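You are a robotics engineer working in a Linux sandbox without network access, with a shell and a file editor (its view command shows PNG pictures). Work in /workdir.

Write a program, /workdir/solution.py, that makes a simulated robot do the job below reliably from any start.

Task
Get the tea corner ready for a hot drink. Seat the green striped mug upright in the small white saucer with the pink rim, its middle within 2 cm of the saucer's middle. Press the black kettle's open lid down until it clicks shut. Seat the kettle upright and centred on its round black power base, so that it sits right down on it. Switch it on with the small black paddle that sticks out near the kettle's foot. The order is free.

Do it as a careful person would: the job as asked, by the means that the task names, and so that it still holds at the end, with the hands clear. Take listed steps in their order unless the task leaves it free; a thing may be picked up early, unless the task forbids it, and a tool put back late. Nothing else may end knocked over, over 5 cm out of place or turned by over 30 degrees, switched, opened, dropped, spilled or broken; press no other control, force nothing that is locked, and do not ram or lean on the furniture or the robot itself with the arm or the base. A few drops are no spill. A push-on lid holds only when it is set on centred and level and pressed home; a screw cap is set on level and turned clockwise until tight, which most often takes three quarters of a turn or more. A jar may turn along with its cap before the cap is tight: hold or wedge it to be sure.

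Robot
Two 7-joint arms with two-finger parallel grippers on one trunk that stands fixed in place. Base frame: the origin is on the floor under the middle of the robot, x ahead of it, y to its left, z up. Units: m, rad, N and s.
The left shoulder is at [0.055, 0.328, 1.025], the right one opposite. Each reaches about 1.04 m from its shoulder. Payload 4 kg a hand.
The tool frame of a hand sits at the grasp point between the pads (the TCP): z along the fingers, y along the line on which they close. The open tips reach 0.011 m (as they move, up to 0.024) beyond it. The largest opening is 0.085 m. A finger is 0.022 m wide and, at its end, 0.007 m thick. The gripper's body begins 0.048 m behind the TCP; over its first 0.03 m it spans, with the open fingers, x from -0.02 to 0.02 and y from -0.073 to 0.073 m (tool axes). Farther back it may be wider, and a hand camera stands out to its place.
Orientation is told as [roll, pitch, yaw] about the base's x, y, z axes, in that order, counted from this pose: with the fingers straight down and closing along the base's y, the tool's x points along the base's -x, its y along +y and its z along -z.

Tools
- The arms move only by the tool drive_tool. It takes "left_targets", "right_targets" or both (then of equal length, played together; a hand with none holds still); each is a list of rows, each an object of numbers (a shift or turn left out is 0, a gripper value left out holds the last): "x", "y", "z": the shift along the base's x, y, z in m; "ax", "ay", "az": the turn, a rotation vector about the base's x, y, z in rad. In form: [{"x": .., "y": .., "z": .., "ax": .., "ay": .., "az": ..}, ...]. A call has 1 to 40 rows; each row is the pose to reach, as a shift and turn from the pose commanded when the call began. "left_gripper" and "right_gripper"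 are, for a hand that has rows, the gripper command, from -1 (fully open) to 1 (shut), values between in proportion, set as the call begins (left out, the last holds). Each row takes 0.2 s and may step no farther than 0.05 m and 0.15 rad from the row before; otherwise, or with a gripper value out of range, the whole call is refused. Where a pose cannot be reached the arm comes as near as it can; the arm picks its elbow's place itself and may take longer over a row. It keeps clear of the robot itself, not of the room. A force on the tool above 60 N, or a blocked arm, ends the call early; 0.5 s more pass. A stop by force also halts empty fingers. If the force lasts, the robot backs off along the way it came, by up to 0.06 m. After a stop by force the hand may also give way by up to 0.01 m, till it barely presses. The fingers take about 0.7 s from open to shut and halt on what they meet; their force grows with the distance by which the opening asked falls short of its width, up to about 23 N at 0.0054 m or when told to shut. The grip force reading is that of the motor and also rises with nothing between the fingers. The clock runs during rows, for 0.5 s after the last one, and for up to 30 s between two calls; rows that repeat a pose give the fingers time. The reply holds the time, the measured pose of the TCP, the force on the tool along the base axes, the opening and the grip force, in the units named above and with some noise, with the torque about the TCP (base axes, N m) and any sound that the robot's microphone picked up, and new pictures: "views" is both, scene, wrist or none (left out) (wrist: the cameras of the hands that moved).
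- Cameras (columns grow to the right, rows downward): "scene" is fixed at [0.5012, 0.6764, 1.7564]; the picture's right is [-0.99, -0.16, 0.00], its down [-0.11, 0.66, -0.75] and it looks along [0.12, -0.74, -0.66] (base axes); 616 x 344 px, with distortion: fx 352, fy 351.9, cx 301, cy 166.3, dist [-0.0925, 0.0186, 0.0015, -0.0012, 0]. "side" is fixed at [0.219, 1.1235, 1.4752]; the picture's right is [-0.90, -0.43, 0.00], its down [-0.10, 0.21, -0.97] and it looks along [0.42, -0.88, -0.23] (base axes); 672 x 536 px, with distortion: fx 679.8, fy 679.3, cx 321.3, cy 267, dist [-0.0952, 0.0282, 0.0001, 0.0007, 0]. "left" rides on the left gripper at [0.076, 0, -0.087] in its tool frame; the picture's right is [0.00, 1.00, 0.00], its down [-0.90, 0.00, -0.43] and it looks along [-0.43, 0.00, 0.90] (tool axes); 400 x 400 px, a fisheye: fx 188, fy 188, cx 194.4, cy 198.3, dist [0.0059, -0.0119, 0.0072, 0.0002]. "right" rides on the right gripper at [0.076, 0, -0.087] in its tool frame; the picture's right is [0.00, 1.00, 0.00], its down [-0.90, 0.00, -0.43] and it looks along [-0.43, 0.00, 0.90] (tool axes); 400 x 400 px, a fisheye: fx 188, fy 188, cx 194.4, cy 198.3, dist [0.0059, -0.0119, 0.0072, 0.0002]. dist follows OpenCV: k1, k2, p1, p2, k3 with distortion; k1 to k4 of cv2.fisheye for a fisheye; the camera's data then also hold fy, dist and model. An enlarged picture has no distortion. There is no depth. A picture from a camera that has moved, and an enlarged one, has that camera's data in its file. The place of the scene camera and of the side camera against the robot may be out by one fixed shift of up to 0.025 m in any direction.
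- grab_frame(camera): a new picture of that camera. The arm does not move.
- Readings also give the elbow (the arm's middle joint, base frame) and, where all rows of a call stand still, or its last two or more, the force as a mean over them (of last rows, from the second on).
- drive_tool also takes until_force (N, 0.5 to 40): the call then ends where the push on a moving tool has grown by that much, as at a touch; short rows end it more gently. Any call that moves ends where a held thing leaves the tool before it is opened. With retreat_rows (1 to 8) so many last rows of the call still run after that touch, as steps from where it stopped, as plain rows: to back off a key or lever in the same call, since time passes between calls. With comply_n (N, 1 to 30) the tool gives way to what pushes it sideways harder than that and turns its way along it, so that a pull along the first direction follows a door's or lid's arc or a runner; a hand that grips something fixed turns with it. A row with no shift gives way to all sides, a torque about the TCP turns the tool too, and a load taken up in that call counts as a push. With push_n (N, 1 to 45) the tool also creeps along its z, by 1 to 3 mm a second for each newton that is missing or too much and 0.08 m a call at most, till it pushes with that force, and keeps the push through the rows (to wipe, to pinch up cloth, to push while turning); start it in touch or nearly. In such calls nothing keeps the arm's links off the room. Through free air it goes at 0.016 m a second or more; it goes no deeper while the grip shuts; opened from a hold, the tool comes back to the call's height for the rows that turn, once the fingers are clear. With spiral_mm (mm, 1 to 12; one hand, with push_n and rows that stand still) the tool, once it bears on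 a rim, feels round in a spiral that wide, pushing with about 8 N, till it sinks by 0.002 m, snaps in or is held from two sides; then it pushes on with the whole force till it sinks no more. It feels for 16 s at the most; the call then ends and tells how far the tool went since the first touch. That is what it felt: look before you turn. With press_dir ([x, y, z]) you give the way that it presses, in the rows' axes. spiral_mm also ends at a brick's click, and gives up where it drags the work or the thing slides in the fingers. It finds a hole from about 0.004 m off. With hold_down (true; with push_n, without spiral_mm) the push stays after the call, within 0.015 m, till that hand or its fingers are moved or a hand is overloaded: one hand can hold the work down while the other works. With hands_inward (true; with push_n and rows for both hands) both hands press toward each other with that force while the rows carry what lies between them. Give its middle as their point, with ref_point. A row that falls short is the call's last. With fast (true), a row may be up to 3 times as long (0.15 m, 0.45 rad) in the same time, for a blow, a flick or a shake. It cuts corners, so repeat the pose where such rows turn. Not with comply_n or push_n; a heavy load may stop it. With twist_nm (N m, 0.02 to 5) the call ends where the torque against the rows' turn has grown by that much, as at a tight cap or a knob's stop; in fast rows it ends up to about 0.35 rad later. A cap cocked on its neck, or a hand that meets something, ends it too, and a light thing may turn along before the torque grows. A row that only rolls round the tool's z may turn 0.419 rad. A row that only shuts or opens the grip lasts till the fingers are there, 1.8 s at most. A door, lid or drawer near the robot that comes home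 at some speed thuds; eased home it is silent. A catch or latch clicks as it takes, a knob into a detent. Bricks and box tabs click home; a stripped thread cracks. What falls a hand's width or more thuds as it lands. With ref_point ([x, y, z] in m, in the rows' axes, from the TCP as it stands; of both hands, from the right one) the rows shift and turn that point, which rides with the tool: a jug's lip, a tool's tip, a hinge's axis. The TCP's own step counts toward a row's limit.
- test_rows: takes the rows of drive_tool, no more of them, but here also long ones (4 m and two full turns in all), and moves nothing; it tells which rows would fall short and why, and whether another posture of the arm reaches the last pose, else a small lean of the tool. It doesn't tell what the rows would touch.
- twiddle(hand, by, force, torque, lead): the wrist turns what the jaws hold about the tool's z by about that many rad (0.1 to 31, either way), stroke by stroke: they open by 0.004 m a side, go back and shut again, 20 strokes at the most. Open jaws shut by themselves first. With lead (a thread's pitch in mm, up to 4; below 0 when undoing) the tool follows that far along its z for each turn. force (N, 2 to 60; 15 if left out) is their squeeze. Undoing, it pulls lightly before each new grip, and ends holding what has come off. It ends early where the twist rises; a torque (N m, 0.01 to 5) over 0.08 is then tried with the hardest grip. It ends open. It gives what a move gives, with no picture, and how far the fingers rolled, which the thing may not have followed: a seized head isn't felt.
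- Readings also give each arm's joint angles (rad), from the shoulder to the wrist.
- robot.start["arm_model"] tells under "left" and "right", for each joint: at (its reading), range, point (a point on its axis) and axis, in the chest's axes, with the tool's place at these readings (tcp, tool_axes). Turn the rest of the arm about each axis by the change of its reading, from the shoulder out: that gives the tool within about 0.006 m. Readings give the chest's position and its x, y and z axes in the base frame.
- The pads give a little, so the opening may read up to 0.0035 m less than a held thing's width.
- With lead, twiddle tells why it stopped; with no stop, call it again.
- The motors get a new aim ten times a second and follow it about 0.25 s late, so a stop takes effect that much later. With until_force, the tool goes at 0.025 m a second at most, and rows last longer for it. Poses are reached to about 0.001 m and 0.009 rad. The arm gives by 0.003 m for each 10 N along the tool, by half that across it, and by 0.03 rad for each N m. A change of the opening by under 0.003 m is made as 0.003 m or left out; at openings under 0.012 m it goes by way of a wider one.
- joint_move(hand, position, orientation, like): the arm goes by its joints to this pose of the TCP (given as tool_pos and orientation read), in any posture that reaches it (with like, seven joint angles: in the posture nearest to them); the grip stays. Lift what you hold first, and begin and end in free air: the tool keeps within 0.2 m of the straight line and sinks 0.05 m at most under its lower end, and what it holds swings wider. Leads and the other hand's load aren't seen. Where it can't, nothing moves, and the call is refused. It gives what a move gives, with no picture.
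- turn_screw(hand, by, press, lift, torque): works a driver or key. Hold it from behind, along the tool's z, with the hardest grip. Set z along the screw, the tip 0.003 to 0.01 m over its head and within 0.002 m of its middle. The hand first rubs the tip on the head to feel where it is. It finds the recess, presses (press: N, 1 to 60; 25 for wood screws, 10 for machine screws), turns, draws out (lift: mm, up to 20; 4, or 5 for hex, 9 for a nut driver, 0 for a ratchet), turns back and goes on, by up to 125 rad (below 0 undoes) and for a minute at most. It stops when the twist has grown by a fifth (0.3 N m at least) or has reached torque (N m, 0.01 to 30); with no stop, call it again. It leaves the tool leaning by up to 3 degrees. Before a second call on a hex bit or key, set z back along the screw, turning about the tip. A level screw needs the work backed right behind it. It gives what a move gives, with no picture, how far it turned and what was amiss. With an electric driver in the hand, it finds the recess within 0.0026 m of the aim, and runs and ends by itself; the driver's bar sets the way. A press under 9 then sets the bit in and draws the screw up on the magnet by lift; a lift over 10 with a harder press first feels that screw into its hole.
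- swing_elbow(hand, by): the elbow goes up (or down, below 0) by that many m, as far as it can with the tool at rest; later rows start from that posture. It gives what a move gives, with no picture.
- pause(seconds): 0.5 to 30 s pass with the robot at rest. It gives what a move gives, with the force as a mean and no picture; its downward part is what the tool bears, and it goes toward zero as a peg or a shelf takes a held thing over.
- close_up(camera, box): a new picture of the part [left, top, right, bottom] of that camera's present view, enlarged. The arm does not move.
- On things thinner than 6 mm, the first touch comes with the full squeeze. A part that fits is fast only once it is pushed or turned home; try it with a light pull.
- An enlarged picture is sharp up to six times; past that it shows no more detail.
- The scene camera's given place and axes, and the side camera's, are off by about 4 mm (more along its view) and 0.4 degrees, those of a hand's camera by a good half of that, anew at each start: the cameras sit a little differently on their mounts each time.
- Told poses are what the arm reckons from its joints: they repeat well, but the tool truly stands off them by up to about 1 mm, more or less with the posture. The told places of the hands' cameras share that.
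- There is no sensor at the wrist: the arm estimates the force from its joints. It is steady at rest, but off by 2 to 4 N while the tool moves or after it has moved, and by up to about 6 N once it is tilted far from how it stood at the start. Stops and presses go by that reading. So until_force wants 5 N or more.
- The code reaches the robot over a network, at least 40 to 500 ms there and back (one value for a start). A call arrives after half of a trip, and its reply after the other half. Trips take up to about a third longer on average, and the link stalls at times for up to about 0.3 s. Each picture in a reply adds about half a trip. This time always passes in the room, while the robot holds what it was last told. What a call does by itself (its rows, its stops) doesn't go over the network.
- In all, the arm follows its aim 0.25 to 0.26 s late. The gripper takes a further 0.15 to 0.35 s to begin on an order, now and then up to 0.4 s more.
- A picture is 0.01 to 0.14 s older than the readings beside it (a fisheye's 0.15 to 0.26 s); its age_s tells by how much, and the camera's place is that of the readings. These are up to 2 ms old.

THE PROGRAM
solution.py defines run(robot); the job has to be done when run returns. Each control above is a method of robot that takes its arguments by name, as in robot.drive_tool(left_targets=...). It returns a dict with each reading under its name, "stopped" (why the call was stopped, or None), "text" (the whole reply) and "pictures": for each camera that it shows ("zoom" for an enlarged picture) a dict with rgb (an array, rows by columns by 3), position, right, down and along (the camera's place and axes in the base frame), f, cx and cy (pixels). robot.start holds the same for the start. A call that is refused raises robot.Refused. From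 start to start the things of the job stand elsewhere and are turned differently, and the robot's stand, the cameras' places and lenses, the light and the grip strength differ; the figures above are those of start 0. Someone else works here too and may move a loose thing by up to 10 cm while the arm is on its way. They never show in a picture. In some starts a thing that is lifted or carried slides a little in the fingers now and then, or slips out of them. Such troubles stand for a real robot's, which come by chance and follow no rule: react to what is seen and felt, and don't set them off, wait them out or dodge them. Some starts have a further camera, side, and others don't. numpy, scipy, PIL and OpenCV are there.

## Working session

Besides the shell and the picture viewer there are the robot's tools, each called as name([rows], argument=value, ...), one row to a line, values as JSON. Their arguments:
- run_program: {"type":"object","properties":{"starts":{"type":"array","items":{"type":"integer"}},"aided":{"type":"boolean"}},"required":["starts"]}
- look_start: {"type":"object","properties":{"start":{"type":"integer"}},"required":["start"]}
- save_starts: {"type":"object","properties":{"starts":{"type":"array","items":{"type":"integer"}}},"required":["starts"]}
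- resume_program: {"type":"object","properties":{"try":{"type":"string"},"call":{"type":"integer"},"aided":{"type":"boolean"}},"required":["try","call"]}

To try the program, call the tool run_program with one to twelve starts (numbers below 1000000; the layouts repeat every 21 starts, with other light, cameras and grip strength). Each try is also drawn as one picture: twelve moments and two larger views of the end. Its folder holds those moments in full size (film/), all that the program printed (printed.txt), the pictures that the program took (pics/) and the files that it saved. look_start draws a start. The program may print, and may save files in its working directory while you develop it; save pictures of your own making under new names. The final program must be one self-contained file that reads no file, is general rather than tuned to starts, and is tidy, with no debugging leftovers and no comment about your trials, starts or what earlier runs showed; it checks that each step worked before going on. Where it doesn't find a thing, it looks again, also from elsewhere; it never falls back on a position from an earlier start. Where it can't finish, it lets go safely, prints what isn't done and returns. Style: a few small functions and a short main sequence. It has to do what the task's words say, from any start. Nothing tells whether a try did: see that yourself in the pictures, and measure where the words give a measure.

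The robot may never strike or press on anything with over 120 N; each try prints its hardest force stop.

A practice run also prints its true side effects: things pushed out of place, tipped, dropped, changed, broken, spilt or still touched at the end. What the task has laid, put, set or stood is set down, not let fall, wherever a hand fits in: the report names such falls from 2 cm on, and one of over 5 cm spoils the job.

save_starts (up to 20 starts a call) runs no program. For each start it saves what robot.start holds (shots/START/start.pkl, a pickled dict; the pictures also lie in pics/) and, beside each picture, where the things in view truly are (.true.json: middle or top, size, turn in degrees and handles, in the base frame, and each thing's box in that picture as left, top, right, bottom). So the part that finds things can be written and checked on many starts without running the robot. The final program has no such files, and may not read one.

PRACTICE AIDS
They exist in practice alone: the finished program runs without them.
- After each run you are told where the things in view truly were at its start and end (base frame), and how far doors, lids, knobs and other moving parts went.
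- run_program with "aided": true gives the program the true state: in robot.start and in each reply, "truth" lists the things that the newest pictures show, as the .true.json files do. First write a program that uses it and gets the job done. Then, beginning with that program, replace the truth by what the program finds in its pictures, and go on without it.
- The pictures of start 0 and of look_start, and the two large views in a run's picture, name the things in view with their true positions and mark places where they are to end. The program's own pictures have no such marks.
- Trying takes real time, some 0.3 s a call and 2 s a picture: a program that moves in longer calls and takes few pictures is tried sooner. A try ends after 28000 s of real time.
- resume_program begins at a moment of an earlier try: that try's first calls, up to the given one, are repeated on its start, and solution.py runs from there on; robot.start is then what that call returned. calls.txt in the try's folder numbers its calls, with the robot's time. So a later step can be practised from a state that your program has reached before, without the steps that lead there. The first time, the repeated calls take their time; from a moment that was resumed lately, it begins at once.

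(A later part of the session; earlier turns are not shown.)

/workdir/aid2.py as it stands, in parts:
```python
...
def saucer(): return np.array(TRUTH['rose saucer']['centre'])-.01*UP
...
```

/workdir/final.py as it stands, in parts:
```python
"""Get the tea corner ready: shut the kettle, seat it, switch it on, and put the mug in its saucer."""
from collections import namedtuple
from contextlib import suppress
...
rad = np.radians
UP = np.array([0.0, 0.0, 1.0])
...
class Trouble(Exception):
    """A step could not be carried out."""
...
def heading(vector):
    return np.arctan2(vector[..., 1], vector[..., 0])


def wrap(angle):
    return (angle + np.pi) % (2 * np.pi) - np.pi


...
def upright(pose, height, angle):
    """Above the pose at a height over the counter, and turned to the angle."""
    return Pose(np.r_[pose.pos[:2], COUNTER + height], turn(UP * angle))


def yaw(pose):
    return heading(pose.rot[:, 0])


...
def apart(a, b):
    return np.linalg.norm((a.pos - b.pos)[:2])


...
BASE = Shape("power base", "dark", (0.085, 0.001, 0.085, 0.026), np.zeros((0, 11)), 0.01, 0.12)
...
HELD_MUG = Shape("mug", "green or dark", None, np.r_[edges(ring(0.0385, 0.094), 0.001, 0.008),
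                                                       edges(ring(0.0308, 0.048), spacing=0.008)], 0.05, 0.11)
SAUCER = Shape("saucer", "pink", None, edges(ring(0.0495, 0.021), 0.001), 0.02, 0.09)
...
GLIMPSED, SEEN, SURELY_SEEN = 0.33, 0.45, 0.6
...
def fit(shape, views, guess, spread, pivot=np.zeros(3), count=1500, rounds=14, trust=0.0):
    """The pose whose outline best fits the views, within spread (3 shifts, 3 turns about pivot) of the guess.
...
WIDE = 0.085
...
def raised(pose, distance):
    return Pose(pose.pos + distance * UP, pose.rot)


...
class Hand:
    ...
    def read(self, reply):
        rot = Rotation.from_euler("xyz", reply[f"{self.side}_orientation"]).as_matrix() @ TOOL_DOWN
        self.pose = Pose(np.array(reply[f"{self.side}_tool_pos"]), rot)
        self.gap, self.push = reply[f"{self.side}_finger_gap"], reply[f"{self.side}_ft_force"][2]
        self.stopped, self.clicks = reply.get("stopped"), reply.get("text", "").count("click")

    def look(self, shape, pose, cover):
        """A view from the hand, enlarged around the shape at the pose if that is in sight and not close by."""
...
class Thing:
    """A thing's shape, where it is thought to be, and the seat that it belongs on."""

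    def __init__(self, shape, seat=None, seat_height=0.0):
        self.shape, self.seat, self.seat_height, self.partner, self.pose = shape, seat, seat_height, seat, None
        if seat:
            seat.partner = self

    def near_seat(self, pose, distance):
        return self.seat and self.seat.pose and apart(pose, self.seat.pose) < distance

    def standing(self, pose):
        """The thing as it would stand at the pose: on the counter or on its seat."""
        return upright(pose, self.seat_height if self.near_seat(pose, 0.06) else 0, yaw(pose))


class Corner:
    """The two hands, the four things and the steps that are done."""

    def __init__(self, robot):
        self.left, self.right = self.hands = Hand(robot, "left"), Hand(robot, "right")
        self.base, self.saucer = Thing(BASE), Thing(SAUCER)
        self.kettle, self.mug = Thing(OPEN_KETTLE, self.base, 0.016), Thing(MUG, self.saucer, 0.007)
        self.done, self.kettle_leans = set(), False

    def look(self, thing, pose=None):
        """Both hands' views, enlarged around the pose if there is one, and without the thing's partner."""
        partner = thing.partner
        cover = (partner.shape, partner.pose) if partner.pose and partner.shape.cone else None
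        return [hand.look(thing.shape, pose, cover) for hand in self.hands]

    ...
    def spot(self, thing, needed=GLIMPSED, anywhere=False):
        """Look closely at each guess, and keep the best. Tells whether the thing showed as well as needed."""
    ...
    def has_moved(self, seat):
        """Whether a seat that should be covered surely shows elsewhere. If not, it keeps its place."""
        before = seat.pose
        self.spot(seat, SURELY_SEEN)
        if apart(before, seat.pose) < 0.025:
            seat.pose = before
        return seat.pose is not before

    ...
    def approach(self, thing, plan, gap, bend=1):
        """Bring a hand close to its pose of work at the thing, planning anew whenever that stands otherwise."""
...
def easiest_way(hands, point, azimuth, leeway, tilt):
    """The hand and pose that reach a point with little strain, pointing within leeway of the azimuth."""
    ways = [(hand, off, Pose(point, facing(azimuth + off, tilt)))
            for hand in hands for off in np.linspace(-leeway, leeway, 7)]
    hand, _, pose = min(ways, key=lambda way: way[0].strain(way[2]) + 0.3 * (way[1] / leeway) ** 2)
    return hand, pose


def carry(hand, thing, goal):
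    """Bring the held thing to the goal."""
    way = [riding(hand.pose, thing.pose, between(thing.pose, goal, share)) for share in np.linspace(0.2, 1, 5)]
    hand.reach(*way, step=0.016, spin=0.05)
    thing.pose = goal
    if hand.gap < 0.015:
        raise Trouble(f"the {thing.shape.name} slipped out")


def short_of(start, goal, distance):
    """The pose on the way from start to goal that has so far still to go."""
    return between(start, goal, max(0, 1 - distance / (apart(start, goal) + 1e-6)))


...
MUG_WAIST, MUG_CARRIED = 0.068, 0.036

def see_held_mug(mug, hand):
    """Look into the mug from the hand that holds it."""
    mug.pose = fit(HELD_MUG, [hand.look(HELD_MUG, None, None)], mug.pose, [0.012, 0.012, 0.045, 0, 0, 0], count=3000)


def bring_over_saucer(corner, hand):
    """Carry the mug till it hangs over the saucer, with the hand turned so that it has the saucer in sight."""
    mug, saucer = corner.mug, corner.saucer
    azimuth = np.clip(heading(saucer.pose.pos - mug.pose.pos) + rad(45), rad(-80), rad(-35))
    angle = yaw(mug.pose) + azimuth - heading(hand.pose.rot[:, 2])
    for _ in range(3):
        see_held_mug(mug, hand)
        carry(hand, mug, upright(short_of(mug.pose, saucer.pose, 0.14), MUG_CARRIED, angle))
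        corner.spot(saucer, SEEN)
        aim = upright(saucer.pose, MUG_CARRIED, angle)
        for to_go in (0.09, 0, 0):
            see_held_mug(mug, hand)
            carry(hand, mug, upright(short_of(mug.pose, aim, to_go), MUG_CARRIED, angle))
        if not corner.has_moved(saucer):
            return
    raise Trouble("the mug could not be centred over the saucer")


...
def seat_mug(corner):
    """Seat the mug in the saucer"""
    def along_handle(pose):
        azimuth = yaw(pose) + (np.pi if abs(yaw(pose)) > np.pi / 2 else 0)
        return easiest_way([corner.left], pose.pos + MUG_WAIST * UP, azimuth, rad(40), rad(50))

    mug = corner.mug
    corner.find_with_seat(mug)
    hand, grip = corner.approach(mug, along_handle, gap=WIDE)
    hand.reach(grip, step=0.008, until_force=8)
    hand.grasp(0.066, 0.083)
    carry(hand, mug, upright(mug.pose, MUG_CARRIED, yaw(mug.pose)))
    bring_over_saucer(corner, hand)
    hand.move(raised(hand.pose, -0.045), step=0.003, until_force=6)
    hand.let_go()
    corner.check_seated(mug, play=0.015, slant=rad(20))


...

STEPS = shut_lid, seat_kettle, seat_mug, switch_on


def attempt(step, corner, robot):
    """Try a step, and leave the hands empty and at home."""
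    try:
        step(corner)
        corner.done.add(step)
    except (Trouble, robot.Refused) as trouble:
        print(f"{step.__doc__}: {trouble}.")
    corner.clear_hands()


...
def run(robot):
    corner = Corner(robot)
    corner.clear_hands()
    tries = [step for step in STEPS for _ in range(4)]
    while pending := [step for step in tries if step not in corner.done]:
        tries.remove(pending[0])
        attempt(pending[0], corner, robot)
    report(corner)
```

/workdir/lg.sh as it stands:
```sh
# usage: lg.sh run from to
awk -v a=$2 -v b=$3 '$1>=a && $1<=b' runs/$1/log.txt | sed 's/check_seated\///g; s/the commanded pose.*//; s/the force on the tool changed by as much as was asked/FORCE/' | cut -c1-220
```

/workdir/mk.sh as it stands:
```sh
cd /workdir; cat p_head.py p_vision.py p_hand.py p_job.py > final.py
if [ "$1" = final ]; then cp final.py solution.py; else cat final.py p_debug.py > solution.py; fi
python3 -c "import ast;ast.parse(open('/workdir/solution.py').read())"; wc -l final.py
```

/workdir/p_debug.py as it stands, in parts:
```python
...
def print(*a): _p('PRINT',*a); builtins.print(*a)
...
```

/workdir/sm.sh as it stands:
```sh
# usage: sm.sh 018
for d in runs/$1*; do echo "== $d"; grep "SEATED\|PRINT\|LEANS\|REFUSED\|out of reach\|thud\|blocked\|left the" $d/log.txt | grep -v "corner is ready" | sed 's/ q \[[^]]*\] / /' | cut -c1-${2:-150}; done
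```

```bash
cd /workdir && python3 - <<'E'
def sub(p,pairs):
    s=open(p).read()
    for a,b in pairs:
        assert s.count(a)==1,(p,a,s.count(a)); s=s.replace(a,b)
    open(p,'w').write(s)
sub('p_head.py',[('from collections import namedtuple','from collections import Counter, namedtuple')])
sub('p_job.py',[
('''    """A thing's shape, where it is thought to be, and the seat that it belongs on."""

    def __init__(self, shape, seat=None, seat_height=0.0):
        self.shape, self.seat, self.seat_height, self.partner, self.pose = shape, seat, seat_height, seat, None
''','''    """A thing's shape, where it is thought to be, the seat that it belongs on, and a match that nothing else gives."""

    def __init__(self, shape, seat=None, seat_height=0.0, unmistakable=SURELY_SEEN):
        self.shape, self.seat, self.seat_height, self.unmistakable = shape, seat, seat_height, unmistakable
        self.partner, self.pose = seat, None
'''),
('''    """The two hands, the four things and the steps that are done."""''','''    """The two hands, the four things, and how the steps have gone."""'''),
('Thing(BASE), Thing(SAUCER)','Thing(BASE), Thing(SAUCER, unmistakable=0.39)'),
('self.done, self.kettle_leans = set(), False','self.tries, self.done, self.kettle_leans = Counter(), set(), False'),
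('self.spot(seat, SURELY_SEEN)','self.spot(seat, seat.unmistakable)'),
('''    """Bring the held thing to the goal."""
''','''    """Bring the held thing to the goal, straight up first if it hangs lower than that."""
    rise = goal.pos[2] - thing.pose.pos[2]
    if rise > 0.005 and apart(thing.pose, goal) > 0.01:
        carry(hand, thing, raised(thing.pose, rise))
'''),
('''def see_held_mug(mug, hand):
    """Look into the mug from the hand that holds it."""
    mug.pose = fit(HELD_MUG, [hand.look(HELD_MUG, None, None)], mug.pose, [0.012, 0.012, 0.045, 0, 0, 0], count=3000)
''','''def mug_grip(corner, mug):
    """A grip along the handle's line or, on every other try, as far from the saucer's free side as that allows."""
    azimuth, leeway = yaw(mug) + (np.pi if abs(yaw(mug)) > np.pi / 2 else 0), rad(40)
    if corner.tries[seat_mug] % 2 == 0:
        azimuth, leeway = azimuth + np.clip(wrap(heading(mug.pos - corner.saucer.pose.pos) - azimuth), -leeway, leeway), 0.05
    return easiest_way([corner.left], mug.pos + MUG_WAIST * UP, azimuth, leeway, rad(50))


def see_held_mug(mug, hand, origin):
    """Look into the held mug. If it has slid down, take it clear of the saucer, where it can be gripped anew."""
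    mug.pose = fit(HELD_MUG, [hand.look(HELD_MUG, None, None)], mug.pose, [0.012, 0.012, 0.045, 0, 0, 0], count=3000)
    if hand.pose.pos[2] - mug.pose.pos[2] > MUG_WAIST + 0.015:
        if mug.near_seat(mug.pose, 0.08):
            carry(hand, mug, upright(short_of(origin, mug.seat.pose, 0.12), MUG_CARRIED, yaw(mug.pose)))
        raise Trouble("the mug slid down in the fingers")
'''),
('''    mug, saucer = corner.mug, corner.saucer
    azimuth = np.clip''','''    mug, saucer, origin = corner.mug, corner.saucer, corner.mug.pose
    azimuth = np.clip'''),
('''        see_held_mug(mug, hand)
        carry(hand, mug, upright(short_of(mug.pose, saucer.pose, 0.14), MUG_CARRIED, angle))
        corner.spot(saucer, SEEN)
        aim = upright(saucer.pose, MUG_CARRIED, angle)
        for to_go in (0.09, 0, 0):
            see_held_mug(mug, hand)
            carry(hand, mug, upright(short_of(mug.pose, aim, to_go), MUG_CARRIED, angle))
''','''        see_held_mug(mug, hand, origin)
        carry(hand, mug, upright(short_of(mug.pose, saucer.pose, 0.14), MUG_CARRIED, angle))
        corner.spot(saucer, SEEN)
        for to_go in (0.09, 0, 0):
            see_held_mug(mug, hand, origin)
            carry(hand, mug, upright(short_of(mug.pose, saucer.pose, to_go), MUG_CARRIED, angle))
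'''),
('''    def along_handle(pose):
        azimuth = yaw(pose) + (np.pi if abs(yaw(pose)) > np.pi / 2 else 0)
        return easiest_way([corner.left], pose.pos + MUG_WAIST * UP, azimuth, rad(40), rad(50))

''',''),
('corner.approach(mug, along_handle, gap=WIDE)','corner.approach(mug, lambda pose: mug_grip(corner, pose), gap=WIDE)'),
('''STEPS = shut_lid, seat_kettle, seat_mug, switch_on
''','''STEPS = shut_lid, seat_kettle, seat_mug, switch_on
MOST_TRIES = 5
'''),
('''    """Try a step, and leave the hands empty and at home."""
''','''    """Try a step, and leave the hands empty and at home."""
    corner.tries[step] += 1
'''),
('''    tries = [step for step in STEPS for _ in range(4)]
    while pending := [step for step in tries if step not in corner.done]:
        tries.remove(pending[0])
''','''    while pending := [step for step in STEPS if step not in corner.done and corner.tries[step] < MOST_TRIES]:
'''),
])
sub('p_job.py',[('''        azimuth, leeway = azimuth + np.clip(wrap(heading(mug.pos - corner.saucer.pose.pos) - azimuth), -leeway, leeway), 0.05
''','''        from_saucer = wrap(heading(mug.pos - corner.saucer.pose.pos) - azimuth)
        azimuth, leeway = azimuth + np.clip(from_saucer, -leeway, leeway), rad(3)
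'''),
('''    """A grip along the handle's line or, on every other try, as far from the saucer's free side as that allows."""''',
 '''    """A grip near the handle's line; on every other try slantwise, from the free side where the saucer is."""''')])
E
sh mk.sh; awk 'length>120{print FILENAME": "FNR": "length}' final.py; tail -12 p_debug.py
```

```text
778 final.py
            _p('  SEATED',thing.shape.name,'off %.1f lean %.1f'%(1000*apart(thing.pose,thing.seat.pose),np.degrees(lean(thing.pose))),'TRUE off %.1f z %.1f lean %.1f'%(1000*apart(t,u),1000*(t.pos[2]-COUNTER),np.degrees(lean(t))) if t and u else '')
    def attempt(step,*a,**k):
        _p('STEP',step.__name__); return at(step,*a,**k)
    ci=Corner.__init__
    def init(c,robot):
        ci(c,robot); _last['off']={h.side:h.lens_offset for h in c.hands}; _p('OFFSETS',[(h.lens_offset*1000).round(1) for h in c.hands])
    Corner.look,Corner.check_seated,Corner.__init__=look,check_seated,init
_wrap(); _run=run
def run(robot):
    if robot.start.get('truth'): _T.update({t['name']+('_top' if 'top' in t else ''):t for t in robot.start['truth']})
    try: _run(_Robot(robot))
    finally: pickle.dump(_LOG,open('log.pkl','wb'))
```

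run_program(starts=[100,108,43,51,29], aided=true)

```text
start 100: the program ran to its end; ended at 424 s after 212 calls; force stops 0; side effects: none; picture: runs/022_start100/film.png
truly, at the start (base frame, m): green mug middle [0.794, 0.398, 0.993], turned 180.0 degrees; rose saucer middle [0.857, 0.19, 0.955], turned 30.0 degrees; kettle lid middle [0.624, -0.019, 1.209], turned to 81.9 degrees (shut 0.0, open 82.0); kettle middle [0.641, -0.004, 1.047], turned -139.0 degrees; kettle base top [0.776, -0.26, 0.962], turned 12.0 degrees; kettle switch middle [0.562, 0.051, 0.967], turned to -0.0 degrees (shut 0.0, open 14.0); kettle base middle [0.776, -0.26, 0.956], turned 82.0 degrees
truly, at the end (base frame, m): green mug middle [0.841, 0.2, 1.0], turned 146.0 degrees; rose saucer middle [0.856, 0.19, 0.955], turned 30.0 degrees; kettle lid middle [0.767, -0.295, 1.176], turned to -0.0 degrees (shut 0.0, open 82.0); kettle middle [0.76, -0.305, 1.068], turned -129.0 degrees; kettle base top [0.787, -0.274, 0.962], turned 17.0 degrees; kettle switch middle [0.681, -0.259, 0.974], turned to 14.0 degrees (shut 0.0, open 14.0)
truly, parts that move: kettle lid turns from 0 (shut) to 82 (open) degrees: 81.9 at the start, -0 to 81.9 on the way, -0 at the end; kettle switch turns from 0 (shut) to 14 (open) degrees: -0 at the start, -0 to 14 on the way, 14 at the end; pull-out table slides from 0 (shut) to 340 (open) mm: 0 at the start, 0 to 0 on the way, 0 at the end; odds drawer slides from 0 (shut) to 350 (open) mm: 0 at the start, 0 to 0 on the way, 0 at the end; egg cup drawer slides from 0 (shut) to 350 (open) mm: 0 at the start, 0 to 0 on the way, 0 at the end; tea box lid turns from 0 (shut) to 92 (open) degrees: -0 at the start, -0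 to -0 on the way, -0 at the end; bread bin lid turns from 0 (shut) to 78 (open) degrees: -0 at the start, -0 to -0 on the way, -0 at the end; cutlery drawer slides from 0 (shut) to 350 (open) mm: 0 at the start, 0 to 0 on the way, 0 at the end
Seat the kettle on its base: the kettle does not stand in the middle of the power base.
Not done: Get the kettle right down on its base: it is centred, but leans a little.

start 108: the program ran to its end; ended at 330 s after 196 calls; force stops 0; side effects: none; picture: runs/022_start108/film.png
truly, at the start (base frame, m): green mug middle [0.705, 0.32, 0.993], turned 180.0 degrees; rose saucer middle [0.802, 0.146, 0.955], turned -96.0 degrees; kettle lid middle [0.629, -0.081, 1.209], turned to 81.9 degrees (shut 0.0, open 82.0); kettle middle [0.651, -0.08, 1.047], turned -180.0 degrees; kettle base top [0.724, -0.266, 0.962], turned 120.0 degrees; kettle switch middle [0.627, 0.013, 0.967], turned to -0.0 degrees (shut 0.0, open 14.0); kettle base middle [0.724, -0.266, 0.956], turned -170.0 degrees
truly, at the end (base frame, m): green mug middle [0.797, 0.164, 1.0], turned 104.0 degrees; rose saucer middle [0.802, 0.146, 0.955], turned -96.0 degrees; kettle lid middle [0.721, -0.264, 1.17], turned to -0.0 degrees (shut 0.0, open 82.0); kettle middle [0.697, -0.255, 1.063], turned 161.0 degrees; kettle base top [0.724, -0.266, 0.962], turned 120.0 degrees; kettle switch middle [0.704, -0.16, 0.974], turned to 14.0 degrees (shut 0.0, open 14.0)
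truly, parts that move: kettle lid turns from 0 (shut) to 82 (open) degrees: 81.9 at the start, -0 to 81.9 on the way, -0 at the end; kettle switch turns from 0 (shut) to 14 (open) degrees: -0 at the start, -0 to 14 on the way, 14 at the end; pull-out table slides from 0 (shut) to 340 (open) mm: 0 at the start, 0 to 0 on the way, 0 at the end; egg cup drawer slides from 0 (shut) to 350 (open) mm: 0 at the start, 0 to 0 on the way, 0 at the end; odds drawer slides from 0 (shut) to 350 (open) mm: 0 at the start, 0 to 0 on the way, 0 at the end; bread bin lid turns from 0 (shut) to 78 (open) degrees: -0 at the start, -0 to -0 on the way, -0 at the end; strip lamp switch turns from 0 (shut) to 18 (open) degrees: 0 at the start, 0 to 0 on the way, 0 at the end
Seat the mug in the saucer: the mug slid down in the fingers.
The tea corner is ready.

start 43: the program ran to its end; ended at 272 s after 153 calls; force stops 0; side effects: none; picture: runs/022_start43/film.png
truly, at the start (base frame, m): green mug middle [0.612, 0.385, 0.993], turned 180.0 degrees; rose saucer middle [0.716, 0.235, 0.955], turned -20.0 degrees; kettle lid middle [0.578, 0.036, 1.209], turned to 81.9 degrees (shut 0.0, open 82.0); kettle middle [0.6, 0.035, 1.047], turned 176.0 degrees; kettle base top [0.76, -0.209, 0.962], turned 127.0 degrees; kettle switch middle [0.582, 0.13, 0.967], turned to -0.0 degrees (shut 0.0, open 14.0); kettle base middle [0.76, -0.209, 0.956], turned -163.0 degrees
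truly, at the end (base frame, m): green mug middle [0.7, 0.246, 1.0], turned 145.0 degrees; rose saucer middle [0.715, 0.236, 0.955], turned -20.0 degrees; kettle lid middle [0.755, -0.208, 1.17], turned to -0.0 degrees (shut 0.0, open 82.0); kettle middle [0.731, -0.199, 1.063], turned 159.0 degrees; kettle base top [0.76, -0.209, 0.962], turned 127.0 degrees; kettle switch middle [0.743, -0.104, 0.974], turned to 14.0 degrees (shut 0.0, open 14.0)
truly, parts that move: kettle lid turns from 0 (shut) to 82 (open) degrees: 81.9 at the start, -0 to 81.9 on the way, -0 at the end; kettle switch turns from 0 (shut) to 14 (open) degrees: -0 at the start, -0 to 14 on the way, 14 at the end; pull-out table slides from 0 (shut) to 340 (open) mm: 0 at the start, 0 to 0 on the way, 0 at the end; strip lamp switch turns from 0 (shut) to 18 (open) degrees: 0 at the start, 0 to 0 on the way, 0 at the end; odds drawer slides from 0 (shut) to 350 (open) mm: 0 at the start, 0 to 0 on the way, 0 at the end; egg cup drawer slides from 0 (shut) to 350 (open) mm: 0 at the start, 0 to 0 on the way, 0 at the end; tea box lid turns from 0 (shut) to 92 (open) degrees: -0 at the start, -0 to -0 on the way, -0 at the end; bread bin lid turns from 0 (shut) to 78 (open) degrees: -0 at the start, -0 to -0 on the way, -0 at the end
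The tea corner is ready.

start 51: the program ran to its end; ended at 285 s after 177 calls; force stops 0; side effects: none; picture: runs/022_start51/film.png
truly, at the start (base frame, m): green mug middle [0.66, 0.31, 0.993], turned 180.0 degrees; rose saucer middle [0.788, 0.113, 0.955], turned 114.0 degrees; kettle lid middle [0.705, -0.12, 1.209], turned to 81.9 degrees (shut 0.0, open 82.0); kettle middle [0.723, -0.105, 1.047], turned -141.0 degrees; kettle base top [0.775, -0.478, 0.962], turned -4.0 degrees; kettle switch middle [0.645, -0.048, 0.967], turned to -0.0 degrees (shut 0.0, open 14.0)
truly, at the end (base frame, m): green mug middle [0.771, 0.124, 1.0], turned 146.0 degrees; rose saucer middle [0.787, 0.113, 0.955], turned 113.0 degrees; kettle lid middle [0.773, -0.48, 1.17], turned to -0.0 degrees (shut 0.0, open 82.0); kettle middle [0.757, -0.5, 1.063], turned -129.0 degrees; kettle base top [0.775, -0.478, 0.962], turned -4.0 degrees; kettle switch middle [0.67, -0.461, 0.974], turned to 14.0 degrees (shut 0.0, open 14.0)
truly, parts that move: kettle lid turns from 0 (shut) to 82 (open) degrees: 81.9 at the start, -0 to 81.9 on the way, -0 at the end; kettle switch turns from 0 (shut) to 14 (open) degrees: -0 at the start, -0 to 14 on the way, 14 at the end; pull-out table slides from 0 (shut) to 340 (open) mm: 0 at the start, 0 to 0 on the way, 0 at the end; odds drawer slides from 0 (shut) to 350 (open) mm: 0 at the start, 0 to 0 on the way, 0 at the end; egg cup drawer slides from 0 (shut) to 350 (open) mm: 0 at the start, 0 to 0 on the way, 0 at the end; tea box lid turns from 0 (shut) to 92 (open) degrees: -0 at the start, -0 to -0 on the way, -0 at the end; bread bin lid turns from 0 (shut) to 78 (open) degrees: -0 at the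 start, -0 to -0 on the way, -0 at the end; cutlery drawer slides from 0 (shut) to 350 (open) mm: 0 at the start, 0 to 0 on the way, 0 at the end
The tea corner is ready.

start 29: the program ran to its end; ended at 241 s after 146 calls; force stops 0; side effects: none; picture: runs/022_start29/film.png
truly, at the start (base frame, m): green mug middle [0.797, 0.419, 0.993], turned 180.0 degrees; rose saucer middle [0.816, 0.141, 0.955], turned 72.0 degrees; kettle lid middle [0.565, 0.096, 1.209], turned to 81.9 degrees (shut 0.0, open 82.0); kettle middle [0.587, 0.098, 1.047], turned -176.0 degrees; kettle base top [0.625, -0.247, 0.962], turned 128.0 degrees; kettle switch middle [0.556, 0.189, 0.967], turned to -0.0 degrees (shut 0.0, open 14.0); kettle base middle [0.625, -0.247, 0.956], turned -162.0 degrees
truly, at the end (base frame, m): green mug middle [0.803, 0.153, 1.0], turned 135.0 degrees; rose saucer middle [0.816, 0.141, 0.955], turned 72.0 degrees; kettle lid middle [0.623, -0.243, 1.17], turned to -0.0 degrees (shut 0.0, open 82.0); kettle middle [0.599, -0.235, 1.063], turned 162.0 degrees; kettle base top [0.625, -0.247, 0.962], turned 128.0 degrees; kettle switch middle [0.605, -0.14, 0.974], turned to 14.0 degrees (shut 0.0, open 14.0); kettle base middle [0.625, -0.247, 0.956], turned -162.0 degrees
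truly, parts that move: kettle lid turns from 0 (shut) to 82 (open) degrees: 81.9 at the start, -0 to 81.9 on the way, -0 at the end; kettle switch turns from 0 (shut) to 14 (open) degrees: -0 at the start, -0 to 14 on the way, 14 at the end; pull-out table slides from 0 (shut) to 340 (open) mm: 0 at the start, 0 to 0 on the way, 0 at the end; strip lamp switch turns from 0 (shut) to 18 (open) degrees: 0 at the start, 0 to 0 on the way, 0 at the end; odds drawer slides from 0 (shut) to 350 (open) mm: 0 at the start, 0 to 0 on the way, 0 at the end; egg cup drawer slides from 0 (shut) to 350 (open) mm: 0 at the start, 0 to 0 on the way, 0 at the end; bread bin lid turns from 0 (shut) to 78 (open) degrees: -0 at the start, -0 to -0 on the way, -0 at the end; cutlery drawer slides from 0 (shut) to 350 (open) mm: 0 at the start, 0 to 0 on the way, 0 at the end
The tea corner is ready.
```

```bash
cd /workdir; sh sm.sh 022; sh lg.sh 022_start108 185 300 | sed 's/ q \[[^]]*\]//' | cut -c1-170 | grep -v "travel"; grep "V held.*mug" runs/022_start{43,51,29}/log.txt | cut -c1-150
```

```text
== runs/022_start100
162   V LEANS #78 kettle [ 0.781 -0.271  0.966] yaw -130 lean 4.4 M0.70 0.82z 0.61 ERR [-0.  1.  1.] [ 0.  1. -1.]
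162   SEATED kettle off 5.3 lean 4.4 TRUE off 5.9 z 20.4 lean 4.0
162 PRINT Seat the kettle on its base: the kettle does not stand in the middle of the power base.
192   V LEANS #93 kettle [ 0.779 -0.271  0.966] yaw -129 lean 4.8 M0.60 0.73z 0.52z ERR [-3.  1.  0.] [-0.  1. -0.]
192   V LEANS #97 kettle [ 0.777 -0.27   0.966] yaw -129 lean 4.7 M0.59 0.71z 0.52z ERR [-4.  2.  0.] [ 0.  1. -0.]
192   V LEANS #99 kettle [ 0.807 -0.318  0.961] yaw 115 lean 4.8 M0.33 0.38z 0.31z ERR [ 25. -46.  -4.] [  -6.   -2. -116.]
221   V LEANS #105 kettle [ 0.782 -0.27   0.967] yaw -130 lean 3.3 M0.66 0.68z 0.66 ERR [1. 2. 2.] [ 0. -1. -1.]
226   V LEANS #108 kettle [ 0.788 -0.272  0.968] yaw -130 lean 3.2 M0.61 0.60z 0.61 ERR [ 7. -0.  3.] [-1. -3. -1.]
273   V LEANS #134 kettle [ 0.786 -0.273  0.966] yaw -130 lean 4.4 M0.72 0.80z 0.66 ERR [-1.  1.  0.] [ 0.  1. -1.]
273   SEATED kettle off 0.8 lean 4.4 TRUE off 0.3 z 20.6 lean 3.8
363   SEATED mug off 1.8 lean 0.0 TRUE off 2.5 z 7.0 lean 0.0
388   V LEANS #196 kettle [ 0.786 -0.276  0.964] yaw -131 lean 5.6 M0.74 0.71z 0.75 ERR [-1. -2. -2.] [-1.  1. -2.]
424 PRINT Not done: Get the kettle right down on its base: it is centred, but leans a little.
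== runs/022_start108
146   SEATED kettle off 2.5 lean 0.0 TRUE off 1.6 z 16.0 lean 0.0
208 PRINT Seat the mug in the saucer: the mug slid down in the fingers.
232   V LEANS #130 mug [0.75  0.246 0.938] yaw 33 lean 6.5 M0.30 0.30 0.33z ERR [-17. -51.  -7.] [   8.    1. -111.] tilt 0
281   SEATED mug off 1.6 lean 0.0 TRUE off 1.9 z 7.0 lean 0.0
== runs/022_start29
136   SEATED kettle off 3.7 lean 0.0 TRUE off 3.4 z 16.0 lean 0.0
203   SEATED mug off 1.5 lean 0.0 TRUE off 2.9 z 7.0 lean 0.0
== runs/022_start43
146   SEATED kettle off 2.5 lean 0.0 TRUE off 1.0 z 16.0 lean 0.0
223   SEATED mug off 1.5 lean 0.0 TRUE off 2.5 z 7.0 lean 0.0
== runs/022_start51
152   SEATED kettle off 1.0 lean 0.0 TRUE off 0.6 z 16.0 lean 0.0
239   SEATED mug off 0.9 lean 0.0 TRUE off 1.1 z 7.0 lean 0.0
188   V approach near #103 mug [0.724 0.321 0.945] yaw -180 lean 0.0 M0.81 0.86 0.42z ERR [-1.  1.  0.] [0. 0. 0.] tilt 0
192 #104 l d approach [0.686 0.32  1.059] F [ 1. -1.  0.] gap 0.0853 
192   V approach near #106 mug [0.724 0.321 0.945] yaw -180 lean 0.0 M0.78 0.82 0.35z ERR [-1.  1.  0.] [0. 0. 0.] tilt 0
196 #107 l d seat_mug [0.724 0.322 1.014] F [ 0. -0.  0.] gap 0.0853 
199 #108 l d grasp [0.724 0.321 1.014] F [-0. -0. -0.] gap 0.0753 
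201 #109 l d carry [0.724 0.322 1.05 ] F [ 1. -1. -3.] gap 0.0753 
201   V held #110 mug [0.724 0.321 0.981] yaw -180 lean 0.0 M0.72 0.72 ERR [-2.  0.  1.] [0. 0. 0.] tilt 0
205 #111 l d carry [0.744 0.278 1.051] F [-0. -1. -4.] gap 0.0753 
205   V spot near #113 saucer [0.802 0.148 0.945] yaw -36 lean 0.0 M0.93 1.00z 0.37z ERR [-0.  2.  0.]
205   V held #114 mug [0.744 0.277 0.981] yaw 145 lean 0.0 M0.73 0.73 ERR [-2.  2.  0.] [ 0.  0. -0.] tilt 0
208 #115 l d carry [0.764 0.231 1.052] F [-1.  1.  2.] gap 0.0759 
208   V held #116 mug [0.769 0.228 0.946] yaw 145 lean 0.0 M0.89 0.89 ERR [-2.  1. -0.] [ 0.  0. -0.] tilt 3
208 PRINT Seat the mug in the saucer: the mug slid down in the fingers.
210 #117 l d clear_hands [0.764 0.23  1.052] F [ 0. -0. -1.] gap 0.0759 ["stopped in row 4 (left hand): FORCE; 
212 #118 l d let_go [0.765 0.231 1.052] F [ 1. -0. -2.] gap 0.0853 
214 #119 l d let_go [0.707 0.272 1.136] F [ 1. -0. -1.] gap 0.0853 
220 STEP seat_mug
220   V find near #124 mug [0.771 0.231 0.945] yaw 145 lean 0.0 M0.69 0.77z 0.54z ERR [0. 2. 0.] [0. 0. 1.] tilt 0
220   V spot near #126 saucer [0.801 0.147 0.945] yaw 58 lean 0.0 M0.67 0.86z 0.48z ERR [-1.  1.  0.]
232   V approach near #130 mug [0.739 0.24  0.945] yaw 31 lean 0.0 M0.27 0.27 0.23z ERR [-29. -57.   0.] [  -0.   -0. -113.] tilt 0
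232   V LEANS #130 mug [0.75  0.246 0.938] yaw 33 lean 6.5 M0.30 0.30 0.33z ERR [-17. -51.  -7.] [   8.    1. -111.] tilt 0
232   V approach wide #132 mug [0.767 0.299 0.945] yaw 122 lean 0.0 M0.49 0.51 0.21 ERR [-1.  2.  0.] [  0.   0. -22.] tilt 0
232   V approach near #134 mug [0.766 0.299 0.945] yaw -27 lean 0.0 M0.51 0.54z 0.22z ERR [-1.  2.  0.] [  -0.   -0. -171.] tilt 0
239 #135 l d approach [0.675 0.222 1.128] F [ 0. -1. -1.] gap 0.0853 
239   V approach/find near #137 mug [0.766 0.298 0.945] yaw 146 lean 0.0 M0.68 0.71z 0.38z ERR [-2.  1.  0.] [0. 0. 2.] tilt 0
246   V approach near #142 mug [0.766 0.299 0.945] yaw 145 lean 0.0 M0.70 0.74 0.35z ERR [-2.  2.  0.] [0. 0. 1.] tilt 0
250 #143 l d approach [0.728 0.296 1.058] F [-1. -0.  0.] gap 0.0853 
250   V approach near #145 mug [0.766 0.298 0.945] yaw 145 lean 0.0 M0.69 0.72 0.30z ERR [-1.  1.  0.] [0. 0. 1.] tilt 0
256 #146 l d seat_mug [0.766 0.298 1.013] F [-1. -0.  1.] gap 0.0853 
258 #147 l d grasp [0.766 0.298 1.014] F [-1.  0.  1.] gap 0.0767 
260 #148 l d carry [0.766 0.297 1.05 ] F [ 0. -1. -2.] gap 0.0767 
260   V held #149 mug [0.766 0.297 0.981] yaw 145 lean 0.0 M0.75 0.75 ERR [-1.  2.  0.] [0. 0. 1.] tilt 0
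264 #150 l d carry [0.769 0.286 1.05 ] F [-0. -0. -3.] gap 0.0767 
264   V spot near #152 saucer [0.802 0.147 0.945] yaw 19 lean 0.0 M0.94 1.00z 0.43z ERR [-0.  1.  0.]
264   V held #153 mug [0.769 0.285 0.981] yaw 105 lean 0.0 M0.74 0.74 ERR [0. 2. 0.] [0. 0. 1.] tilt 0
267 #154 l d carry [0.782 0.235 1.049] F [-1.  0. -3.] gap 0.0767 
267   V held #155 mug [0.781 0.235 0.98 ] yaw 105 lean 0.0 M0.76 0.76 ERR [-1.  3. -0.] [0. 0. 1.] tilt 0
271 #156 l d carry [0.801 0.147 1.05 ] F [ 1. -1. -3.] gap 0.0767 
271   V held #157 mug [0.801 0.147 0.981] yaw 105 lean 0.0 M0.75 0.75 ERR [0. 3. 0.] [0. 0. 1.] tilt 0
273 #158 l d carry [0.801 0.147 1.05 ] F [ 0. -1. -2.] gap 0.0767 
273   V spot near #160 saucer [0.803 0.142 0.945] yaw 107 lean 0.0 M0.91 0.00z 0.91z ERR [ 1. -4.  0.]
277 #161 l d seat_mug [0.802 0.147 1.021] F [ 0. -1. -0.] gap 0.0767 ["stopped in row 13 (left hand): FORCE; 
279 #162 l d let_go [0.802 0.147 1.021] F [ 0. -1. -0.] gap 0.0853 
281 #163 l d let_go [0.744 0.188 1.104] F [ 0.  0. -1.] gap 0.0853 
281   V find near #165 mug [0.803 0.146 0.952] yaw 106 lean 0.0 M0.72 0.76 0.45z ERR [1. 2. 0.] [0. 0. 2.] tilt 0
281   V check_seated near #167 saucer [0.801 0.147 0.945] yaw -121 lean 0.0 M0.54 0.59z 0.13z ERR [-1.  1.  0.]
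281   V check_seated wide #169 saucer [0.737 0.219 0.945] yaw 38 lean 0.0 M0.10 0.11 -0.01 ERR [-65.  73.   0.]
281   V check_seated near #171 saucer [0.755 0.229 0.945] yaw -95 lean 0.0 M0.15 0.17z 0.00z ERR [-47.  83.   0.]
281   SEATED mug off 1.6 lean 0.0 TRUE off 1.9 z 7.0 lean 0.0
288 #172 l d clear_hands [0.691 0.225 1.181] F [-0.  0. -1.] gap 0.0853 
294 STEP switch_on
runs/022_start43/log.txt:201   V held #106 mug [0.631 0.387 0.981] yaw 180 lean 0.0 M0.63 0.63 ERR [-3.  1.  0.] [ 0.  0. -0.] tilt 0
runs/022_start43/log.txt:205   V held #110 mug [0.646 0.36  0.981] yaw 145 lean 0.0 M0.63 0.63 ERR [-2.  3.  1.] [ 0.  0. -0.] tilt 0
runs/022_start43/log.txt:208   V held #112 mug [0.67  0.315 0.981] yaw 145 lean 0.0 M0.65 0.65 ERR [-2.  2.  1.] [ 0.  0. -0.] tilt 0
runs/022_start43/log.txt:212   V held #114 mug [0.714 0.238 0.981] yaw 145 lean 0.0 M0.64 0.64 ERR [-1.  3.  1.] [ 0.  0. -0.] tilt 0
runs/022_start51/log.txt:218   V held #131 mug [0.742 0.326 0.98 ] yaw -178 lean 0.0 M0.66 0.66 ERR [-1.  0.  0.] [ 0.  0. -1.] tilt 0
runs/022_start51/log.txt:222   V held #135 mug [0.759 0.251 0.982] yaw 145 lean 0.0 M0.68 0.68 ERR [0. 1. 2.] [ 0.  0. -1.] tilt 0
runs/022_start51/log.txt:225   V held #137 mug [0.771 0.201 0.98 ] yaw 145 lean 0.0 M0.70 0.70 ERR [1. 1. 1.] [ 0.  0. -1.] tilt 0
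runs/022_start51/log.txt:228   V held #139 mug [0.788 0.112 0.98 ] yaw 145 lean 0.0 M0.71 0.71 ERR [ 0.  0. -1.] [ 0.  0. -1.] tilt 0
runs/022_start29/log.txt:183   V held #104 mug [0.817 0.421 0.982] yaw -180 lean 0.0 M0.67 0.67 ERR [-2.  1.  1.] [0. 0. 0.] tilt 0
runs/022_start29/log.txt:188   V held #108 mug [0.815 0.279 0.98 ] yaw 135 lean 0.0 M0.69 0.69 ERR [-1.  1.  1.] [ 0.  0. -0.] tilt 0
runs/022_start29/log.txt:190   V held #110 mug [0.815 0.23  0.979] yaw 135 lean 0.0 M0.71 0.71 ERR [-1.  1. -0.] [ 0.  0. -0.] tilt 2
runs/022_start29/log.txt:193   V held #112 mug [0.816 0.141 0.981] yaw 135 lean 0.0 M0.68 0.68 ERR [-2.  1. -0.] [ 0.  0. -0.] tilt 2
```

```bash
cd /workdir && sh lg.sh 022_start100 140 350 | sed 's/ q \[[^]]*\]//' | cut -c1-160 | grep -v "travel\|wide"
```

```text
148 #68 r d carry [ 0.712 -0.36   1.099] F [ -1.   2. -13.] gap 0.0416 
148   V held #70 kettle [ 0.783 -0.272  0.973] yaw -129 lean 0.9 M0.53 0.74z 0.23 ERR [ 1. -2.  1.] [-1. -0. -1.]
148   V spot near #72 power base [ 0.786 -0.274  0.945] yaw -65 lean 0.0 M0.73 0.73z 0.00z ERR [-0.  0.  0.]
153 #73 r d carry [ 0.712 -0.36   1.099] F [ -2.   3. -13.] gap 0.0416 
156 #74 r d seat_kettle [ 0.711 -0.361  1.093] F [-1. -1. -7.] gap 0.0416 ["stopped in row 8 (right hand): FORCE; 
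160 #75 r d let_go [ 0.711 -0.361  1.091] F [-1.  2. -2.] gap 0.0663 
162 #76 r d let_go [ 0.632 -0.287  1.115] F [ 0. -0. -1.] gap 0.0660 
162   V find near #78 kettle [ 0.787 -0.266  0.961] yaw -129 lean 0.0 M0.46 0.50z 0.44 ERR [ 5.  6. -4.] [ 3. -3. -0.]
162   V LEANS #78 kettle [ 0.781 -0.271  0.966] yaw -130 lean 4.4 M0.70 0.82z 0.61 ERR [-0.  1.  1.] [ 0.  1. -1.]
162   V check_seated near #80 power base [ 0.787 -0.274  0.945] yaw 15 lean 0.0 M0.56 0.75z 0.37z ERR [-0.  0.  0.]
162   V check_seated near #84 power base [ 0.857 -0.365  0.945] yaw -79 lean 0.0 M0.39 -0.01z 0.50z ERR [ 70. -91.   0.]
162   SEATED kettle off 5.3 lean 4.4 TRUE off 5.9 z 20.4 lean 4.0
162 PRINT Seat the kettle on its base: the kettle does not stand in the middle of the power base.
172 #85 r d clear_hands [ 0.562 -0.22   1.136] F [-0.  0.  1.] gap 0.0660 
192 STEP seat_kettle
192   V find near #93 kettle [ 0.79  -0.261  0.961] yaw -128 lean 0.0 M0.43 0.37z 0.46z ERR [ 9. 11. -4.] [ 3. -3.  1.]
192   V LEANS #93 kettle [ 0.779 -0.271  0.966] yaw -129 lean 4.8 M0.60 0.73z 0.52z ERR [-3.  1.  0.] [-0.  1. -0.]
192   V find near #97 kettle [ 0.79  -0.261  0.961] yaw -128 lean 0.0 M0.44 0.38z 0.47z ERR [ 9. 11. -4.] [ 3. -3.  1.]
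192   V LEANS #97 kettle [ 0.777 -0.27   0.966] yaw -129 lean 4.7 M0.59 0.71z 0.52z ERR [-4.  2.  0.] [ 0.  1. -0.]
192   V find near #99 kettle [ 0.815 -0.318  0.961] yaw 108 lean 0.0 M0.31 0.28z 0.32z ERR [ 33. -46.  -4.] [  -2.   -5. -123.]
192   V LEANS #99 kettle [ 0.807 -0.318  0.961] yaw 115 lean 4.8 M0.33 0.38z 0.31z ERR [ 25. -46.  -4.] [  -6.   -2. -116.]
192   V spot near #101 power base [ 0.785 -0.273  0.945] yaw 31 lean 0.0 M0.69 0.71z 0.69z ERR [-2.  1.  0.]
221   V approach near #105 kettle [ 0.789 -0.265  0.961] yaw -125 lean 0.0 M0.55 0.40z 0.58 ERR [ 7.  7. -4.] [ 3. -3.  4.]
221   V LEANS #105 kettle [ 0.782 -0.27   0.967] yaw -130 lean 3.3 M0.66 0.68z 0.66 ERR [1. 2. 2.] [ 0. -1. -1.]
226 #106 r d approach [ 0.669 -0.315  1.112] F [ 0.  1. -0.] gap 0.0619 
226   V approach near #108 kettle [ 0.792 -0.267  0.961] yaw -128 lean 0.0 M0.45 0.38z 0.47 ERR [10.  5. -4.] [ 3. -3.  1.]
226   V LEANS #108 kettle [ 0.788 -0.272  0.968] yaw -130 lean 3.2 M0.61 0.60z 0.61 ERR [ 7. -0.  3.] [-1. -3. -1.]
232 #109 r d seat_kettle [ 0.715 -0.353  1.097] F [-0.  1.  0.] gap 0.0619 
235 #110 r d grasp [ 0.714 -0.355  1.096] F [-4. -0. -0.] gap 0.0416 
239 #111 r d carry [ 0.715 -0.36   1.111] F [  1.  -1. -15.] gap 0.0416 
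239   V held #113 kettle [ 0.79  -0.273  0.988] yaw -131 lean 0.6 M0.34 0.66z 0.24 ERR [-0. -1.  2.] [-1. -0. -1.]
242 #114 r d carry [ 0.715 -0.36   1.111] F [  1.  -1. -16.] gap 0.0416 
242   V held #116 kettle [ 0.789 -0.274  0.988] yaw -132 lean 0.8 M0.34 0.68z 0.22 ERR [-1. -1.  1.] [-1. -0. -1.]
246 #117 r d carry [ 0.712 -0.361  1.111] F [  1.  -0. -14.] gap 0.0416 
252   V held #121 kettle [ 0.788 -0.271  0.989] yaw -130 lean 0.8 M0.52 0.72z 0.24 ERR [1. 0. 2.] [-0. -0. -1.]
252   V spot near #123 power base [ 0.787 -0.273  0.945] yaw -63 lean 0.0 M0.79 0.79z 0.00z ERR [-0.  1.  0.]
258 #124 r d carry [ 0.712 -0.361  1.098] F [  0.  -1. -13.] gap 0.0416 
258   V held #126 kettle [ 0.786 -0.276  0.974] yaw -131 lean 0.8 M0.53 0.75z 0.25 ERR [-1. -1. -0.] [-1.  1. -2.]
258   V spot near #128 power base [ 0.786 -0.274  0.945] yaw -151 lean 0.0 M0.72 0.72z 0.00z ERR [-1.  0.  0.]
264 #129 r d carry [ 0.712 -0.361  1.097] F [  1.   0. -14.] gap 0.0416 
267 #130 r d seat_kettle [ 0.711 -0.363  1.09 ] F [-3. -1. -8.] gap 0.0416 ["stopped in row 8 (right hand): FORCE; 
271 #131 r d let_go [ 0.711 -0.363  1.087] F [-0.  1.  0.] gap 0.0663 
273 #132 r d let_go [ 0.625 -0.296  1.107] F [ 0. -0.  0.] gap 0.0660 
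273   V find near #134 kettle [ 0.791 -0.267  0.961] yaw -129 lean 0.0 M0.47 0.52z 0.44 ERR [ 4.  7. -5.] [ 3. -3. -0.]
273   V LEANS #134 kettle [ 0.786 -0.273  0.966] yaw -130 lean 4.4 M0.72 0.80z 0.66 ERR [-1.  1.  0.] [ 0.  1. -1.]
273   V check_seated near #136 power base [ 0.787 -0.273  0.945] yaw -69 lean 0.0 M0.53 0.64z 0.43z ERR [-0.  1.  0.]
273   V check_seated near #140 power base [ 0.786 -0.273  0.945] yaw -118 lean 0.0 M0.56 0.70z 0.44z ERR [-1.  1.  0.]
273   SEATED kettle off 0.8 lean 4.4 TRUE off 0.3 z 20.6 lean 3.8
282 #141 r d clear_hands [ 0.547 -0.236  1.127] F [1. 0. 0.] gap 0.0660 
303 STEP seat_mug
303   V find near #151 mug [0.814 0.396 0.945] yaw 179 lean 0.0 M0.66 0.75z 0.40z ERR [-1. -2.  0.] [ 0.  0. -1.] tilt 0
303   V find near #155 saucer [0.854 0.189 0.945] yaw 19 lean 0.0 M0.95 0.99z 0.89z ERR [-3. -1.  0.]
322   V approach near #159 mug [0.814 0.399 0.945] yaw 180 lean 0.0 M0.85 0.89 0.50z ERR [-0.  1.  0.] [ 0.  0. -0.] tilt 0
327 #160 l d approach [0.776 0.4   1.058] F [-1. -0. -1.] gap 0.0853 
327   V approach near #162 mug [0.814 0.399 0.945] yaw 179 lean 0.0 M0.81 0.83 0.46z ERR [-1.  1.  0.] [ 0.  0. -1.] tilt 0
332 #163 l d seat_mug [0.813 0.399 1.013] F [-0. -1. -2.] gap 0.0853 
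335 #164 l d grasp [0.813 0.398 1.014] F [ 1. -0.  0.] gap 0.0751 
337 #165 l d carry [0.813 0.399 1.049] F [ 1. -0. -5.] gap 0.0751 
337   V held #166 mug [0.814 0.399 0.982] yaw 179 lean 0.0 M0.58 0.58 ERR [-1.  1.  2.] [ 0.  0. -1.] tilt 0
342 #167 l d carry [0.828 0.327 1.049] F [ 0.  0. -4.] gap 0.0751 
342   V spot near #169 saucer [0.856 0.19  0.945] yaw -121 lean 0.0 M0.99 1.00z 0.86z ERR [-1.  0.  0.]
342   V held #170 mug [0.828 0.327 0.98 ] yaw 145 lean 0.0 M0.66 0.66 ERR [-0.  2.  1.] [ 0.  0. -0.] tilt 1
346 #171 l d carry [0.837 0.278 1.049] F [ 1.  1. -5.] gap 0.0751 
346   V held #172 mug [0.838 0.278 0.981] yaw 145 lean 0.0 M0.66 0.66 ERR [-1.  1.  1.] [ 0.  0. -0.] tilt 0
350 #173 l d carry [0.855 0.19  1.049] F [-0.  0. -4.] gap 0.0751 
350   V held #174 mug [0.856 0.19  0.982] yaw 145 lean 0.0 M0.64 0.64 ERR [-1.  2.  2.] [ 0.  0. -0.] tilt 0
```

```bash
cd /workdir && ls runs/022_start100/pics | grep png | head -30 | tr '\n' ' '; cat dev.py | head -60; python3 - <<'E'
from PIL import Image
import glob
d='/workdir/runs/022_start100/pics/'
fs=sorted(glob.glob(d+'*.png'))
l=[f for f in fs if 'left' in f][1]; r=[f for f in fs if 'right' in f][1]
print(l,r)
im=Image.new('RGB',(1900,950))
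im.paste(Image.open(l).crop((150,20,340,210)).resize((950,950),Image.BICUBIC),(0,0))
im.paste(Image.open(r).crop((170,20,360,210)).resize((950,950),Image.BICUBIC),(950,0))
im.save('/workdir/v/a.png')
E
```

```text
000_left.png 000_right.png 000_scene.png 000_side.png 009_left.png 010_right.png 011_zoom.png 013_zoom.png 017_zoom.png 018_right.png 021_zoom.png 022_right.png 035_zoom.png 036_zoom.png 037_left.png 038_right.png 039_zoom.png 041_zoom.png 045_zoom.png 046_right.png 049_zoom.png 050_right.png 055_zoom.png 057_right.png 059_zoom.png 060_right.png 066_zoom.png 067_right.png 068_zoom.png 069_zoom.png import pickle, json, glob, numpy as np, cv2
def load(i):
    s=pickle.load(open(f'/workdir/shots/{i}/start.pkl','rb'))
    th={}
    for f in glob.glob(f'/workdir/shots/{i}/pics/000*.true.json'):
        th.update(names(json.load(open(f))['things']))
    return s,th
def names(things):
    return {t['name']+('_top' if 'top' in t else ''):t for t in things}
def proj(p,X):
    d=np.asarray(X,float)-p['position']
    x,y,z=d@p['right'],d@p['down'],d@p['along']
    m=p.get('model')
    if m=='fisheye':
        r=np.hypot(x,y)+1e-12; t=np.arctan2(r,z); k=p['dist']
        s=t*(1+k[0]*t**2+k[1]*t**4+k[2]*t**6+k[3]*t**8)/r
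        a,b=x*s,y*s
    else:
        a,b=x/z,y/z
        if m=='radial':
            k=p['dist']; r2=a*a+b*b; s=1+k[0]*r2+k[1]*r2**2+k[4]*r2**3
            a,b=a*s+2*k[2]*a*b+k[3]*(r2+2*a*a), b*s+k[2]*(r2+2*b*b)+2*k[3]*a*b
    return np.stack([p['cx']+p['f']*a,p['cy']+p.get('fy',p['f'])*b],-1)
def ray(p,uv):
    uv=np.atleast_2d(np.asarray(uv,float))
    K=np.array([[p['f'],0,p['cx']],[0,p.get('fy',p['f']),p['cy']],[0,0,1]])
    m=p.get('model')
    if m=='fisheye': n=cv2.fisheye.undistortPoints(uv[None],K,np.array(p['dist']))[0]
    elif m=='radial': n=cv2.undistortPoints(uv[None],K,np.array(p['dist']))[:,0]
    else: n=(uv-K[:2,2])/p['f']
    d=n[:,:1]*p['right']+n[:,1:]*p['down']+p['along']
    return d/np.linalg.norm(d,axis=1,keepdims=True)
def hit(p,uv,n,c):
    d=ray(p,uv); n=np.asarray(n,float)
    t=(c-p['position']@n)/(d@n)
    return p['position']+t[:,None]*d
def circ(c,r,z,n=64):
    a=np.linspace(0,2*np.pi,n)
    return np.c_[c[0]+r*np.cos(a),c[1]+r*np.sin(a),np.full(n,z)]
def draw(im,p,X,col=(0,255,255),s=1):
    uv=proj(p,X)*s+(s-1)/2
    cv2.polylines(im,[np.clip(uv*16,-1e6,1e6).astype(np.int32)],False,col,1,cv2.LINE_AA,4)
def bgr(p,g=1,s=1):
    im=np.clip(255*(p['rgb'][...,::-1]/255.)**g,0,255).astype('uint8').copy()
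    return im if s==1 else cv2.resize(im,None,fx=s,fy=s,interpolation=cv2.INTER_CUBIC)
def sheet(ims,n,path):
    h=max(i.shape[0] for i in ims); w=max(i.shape[1] for i in ims)
    ims=[cv2.copyMakeBorder(i,0,h-i.shape[0],0,w-i.shape[1],0) for i in ims]
    while len(ims)%n: ims.append(ims[0]*0)
    cv2.imwrite(path,np.vstack([np.hstack(ims[j:j+n]) for j in range(0,len(ims),n)]))
/workdir/runs/022_start100/pics/009_left.png /workdir/runs/022_start100/pics/010_right.png
```

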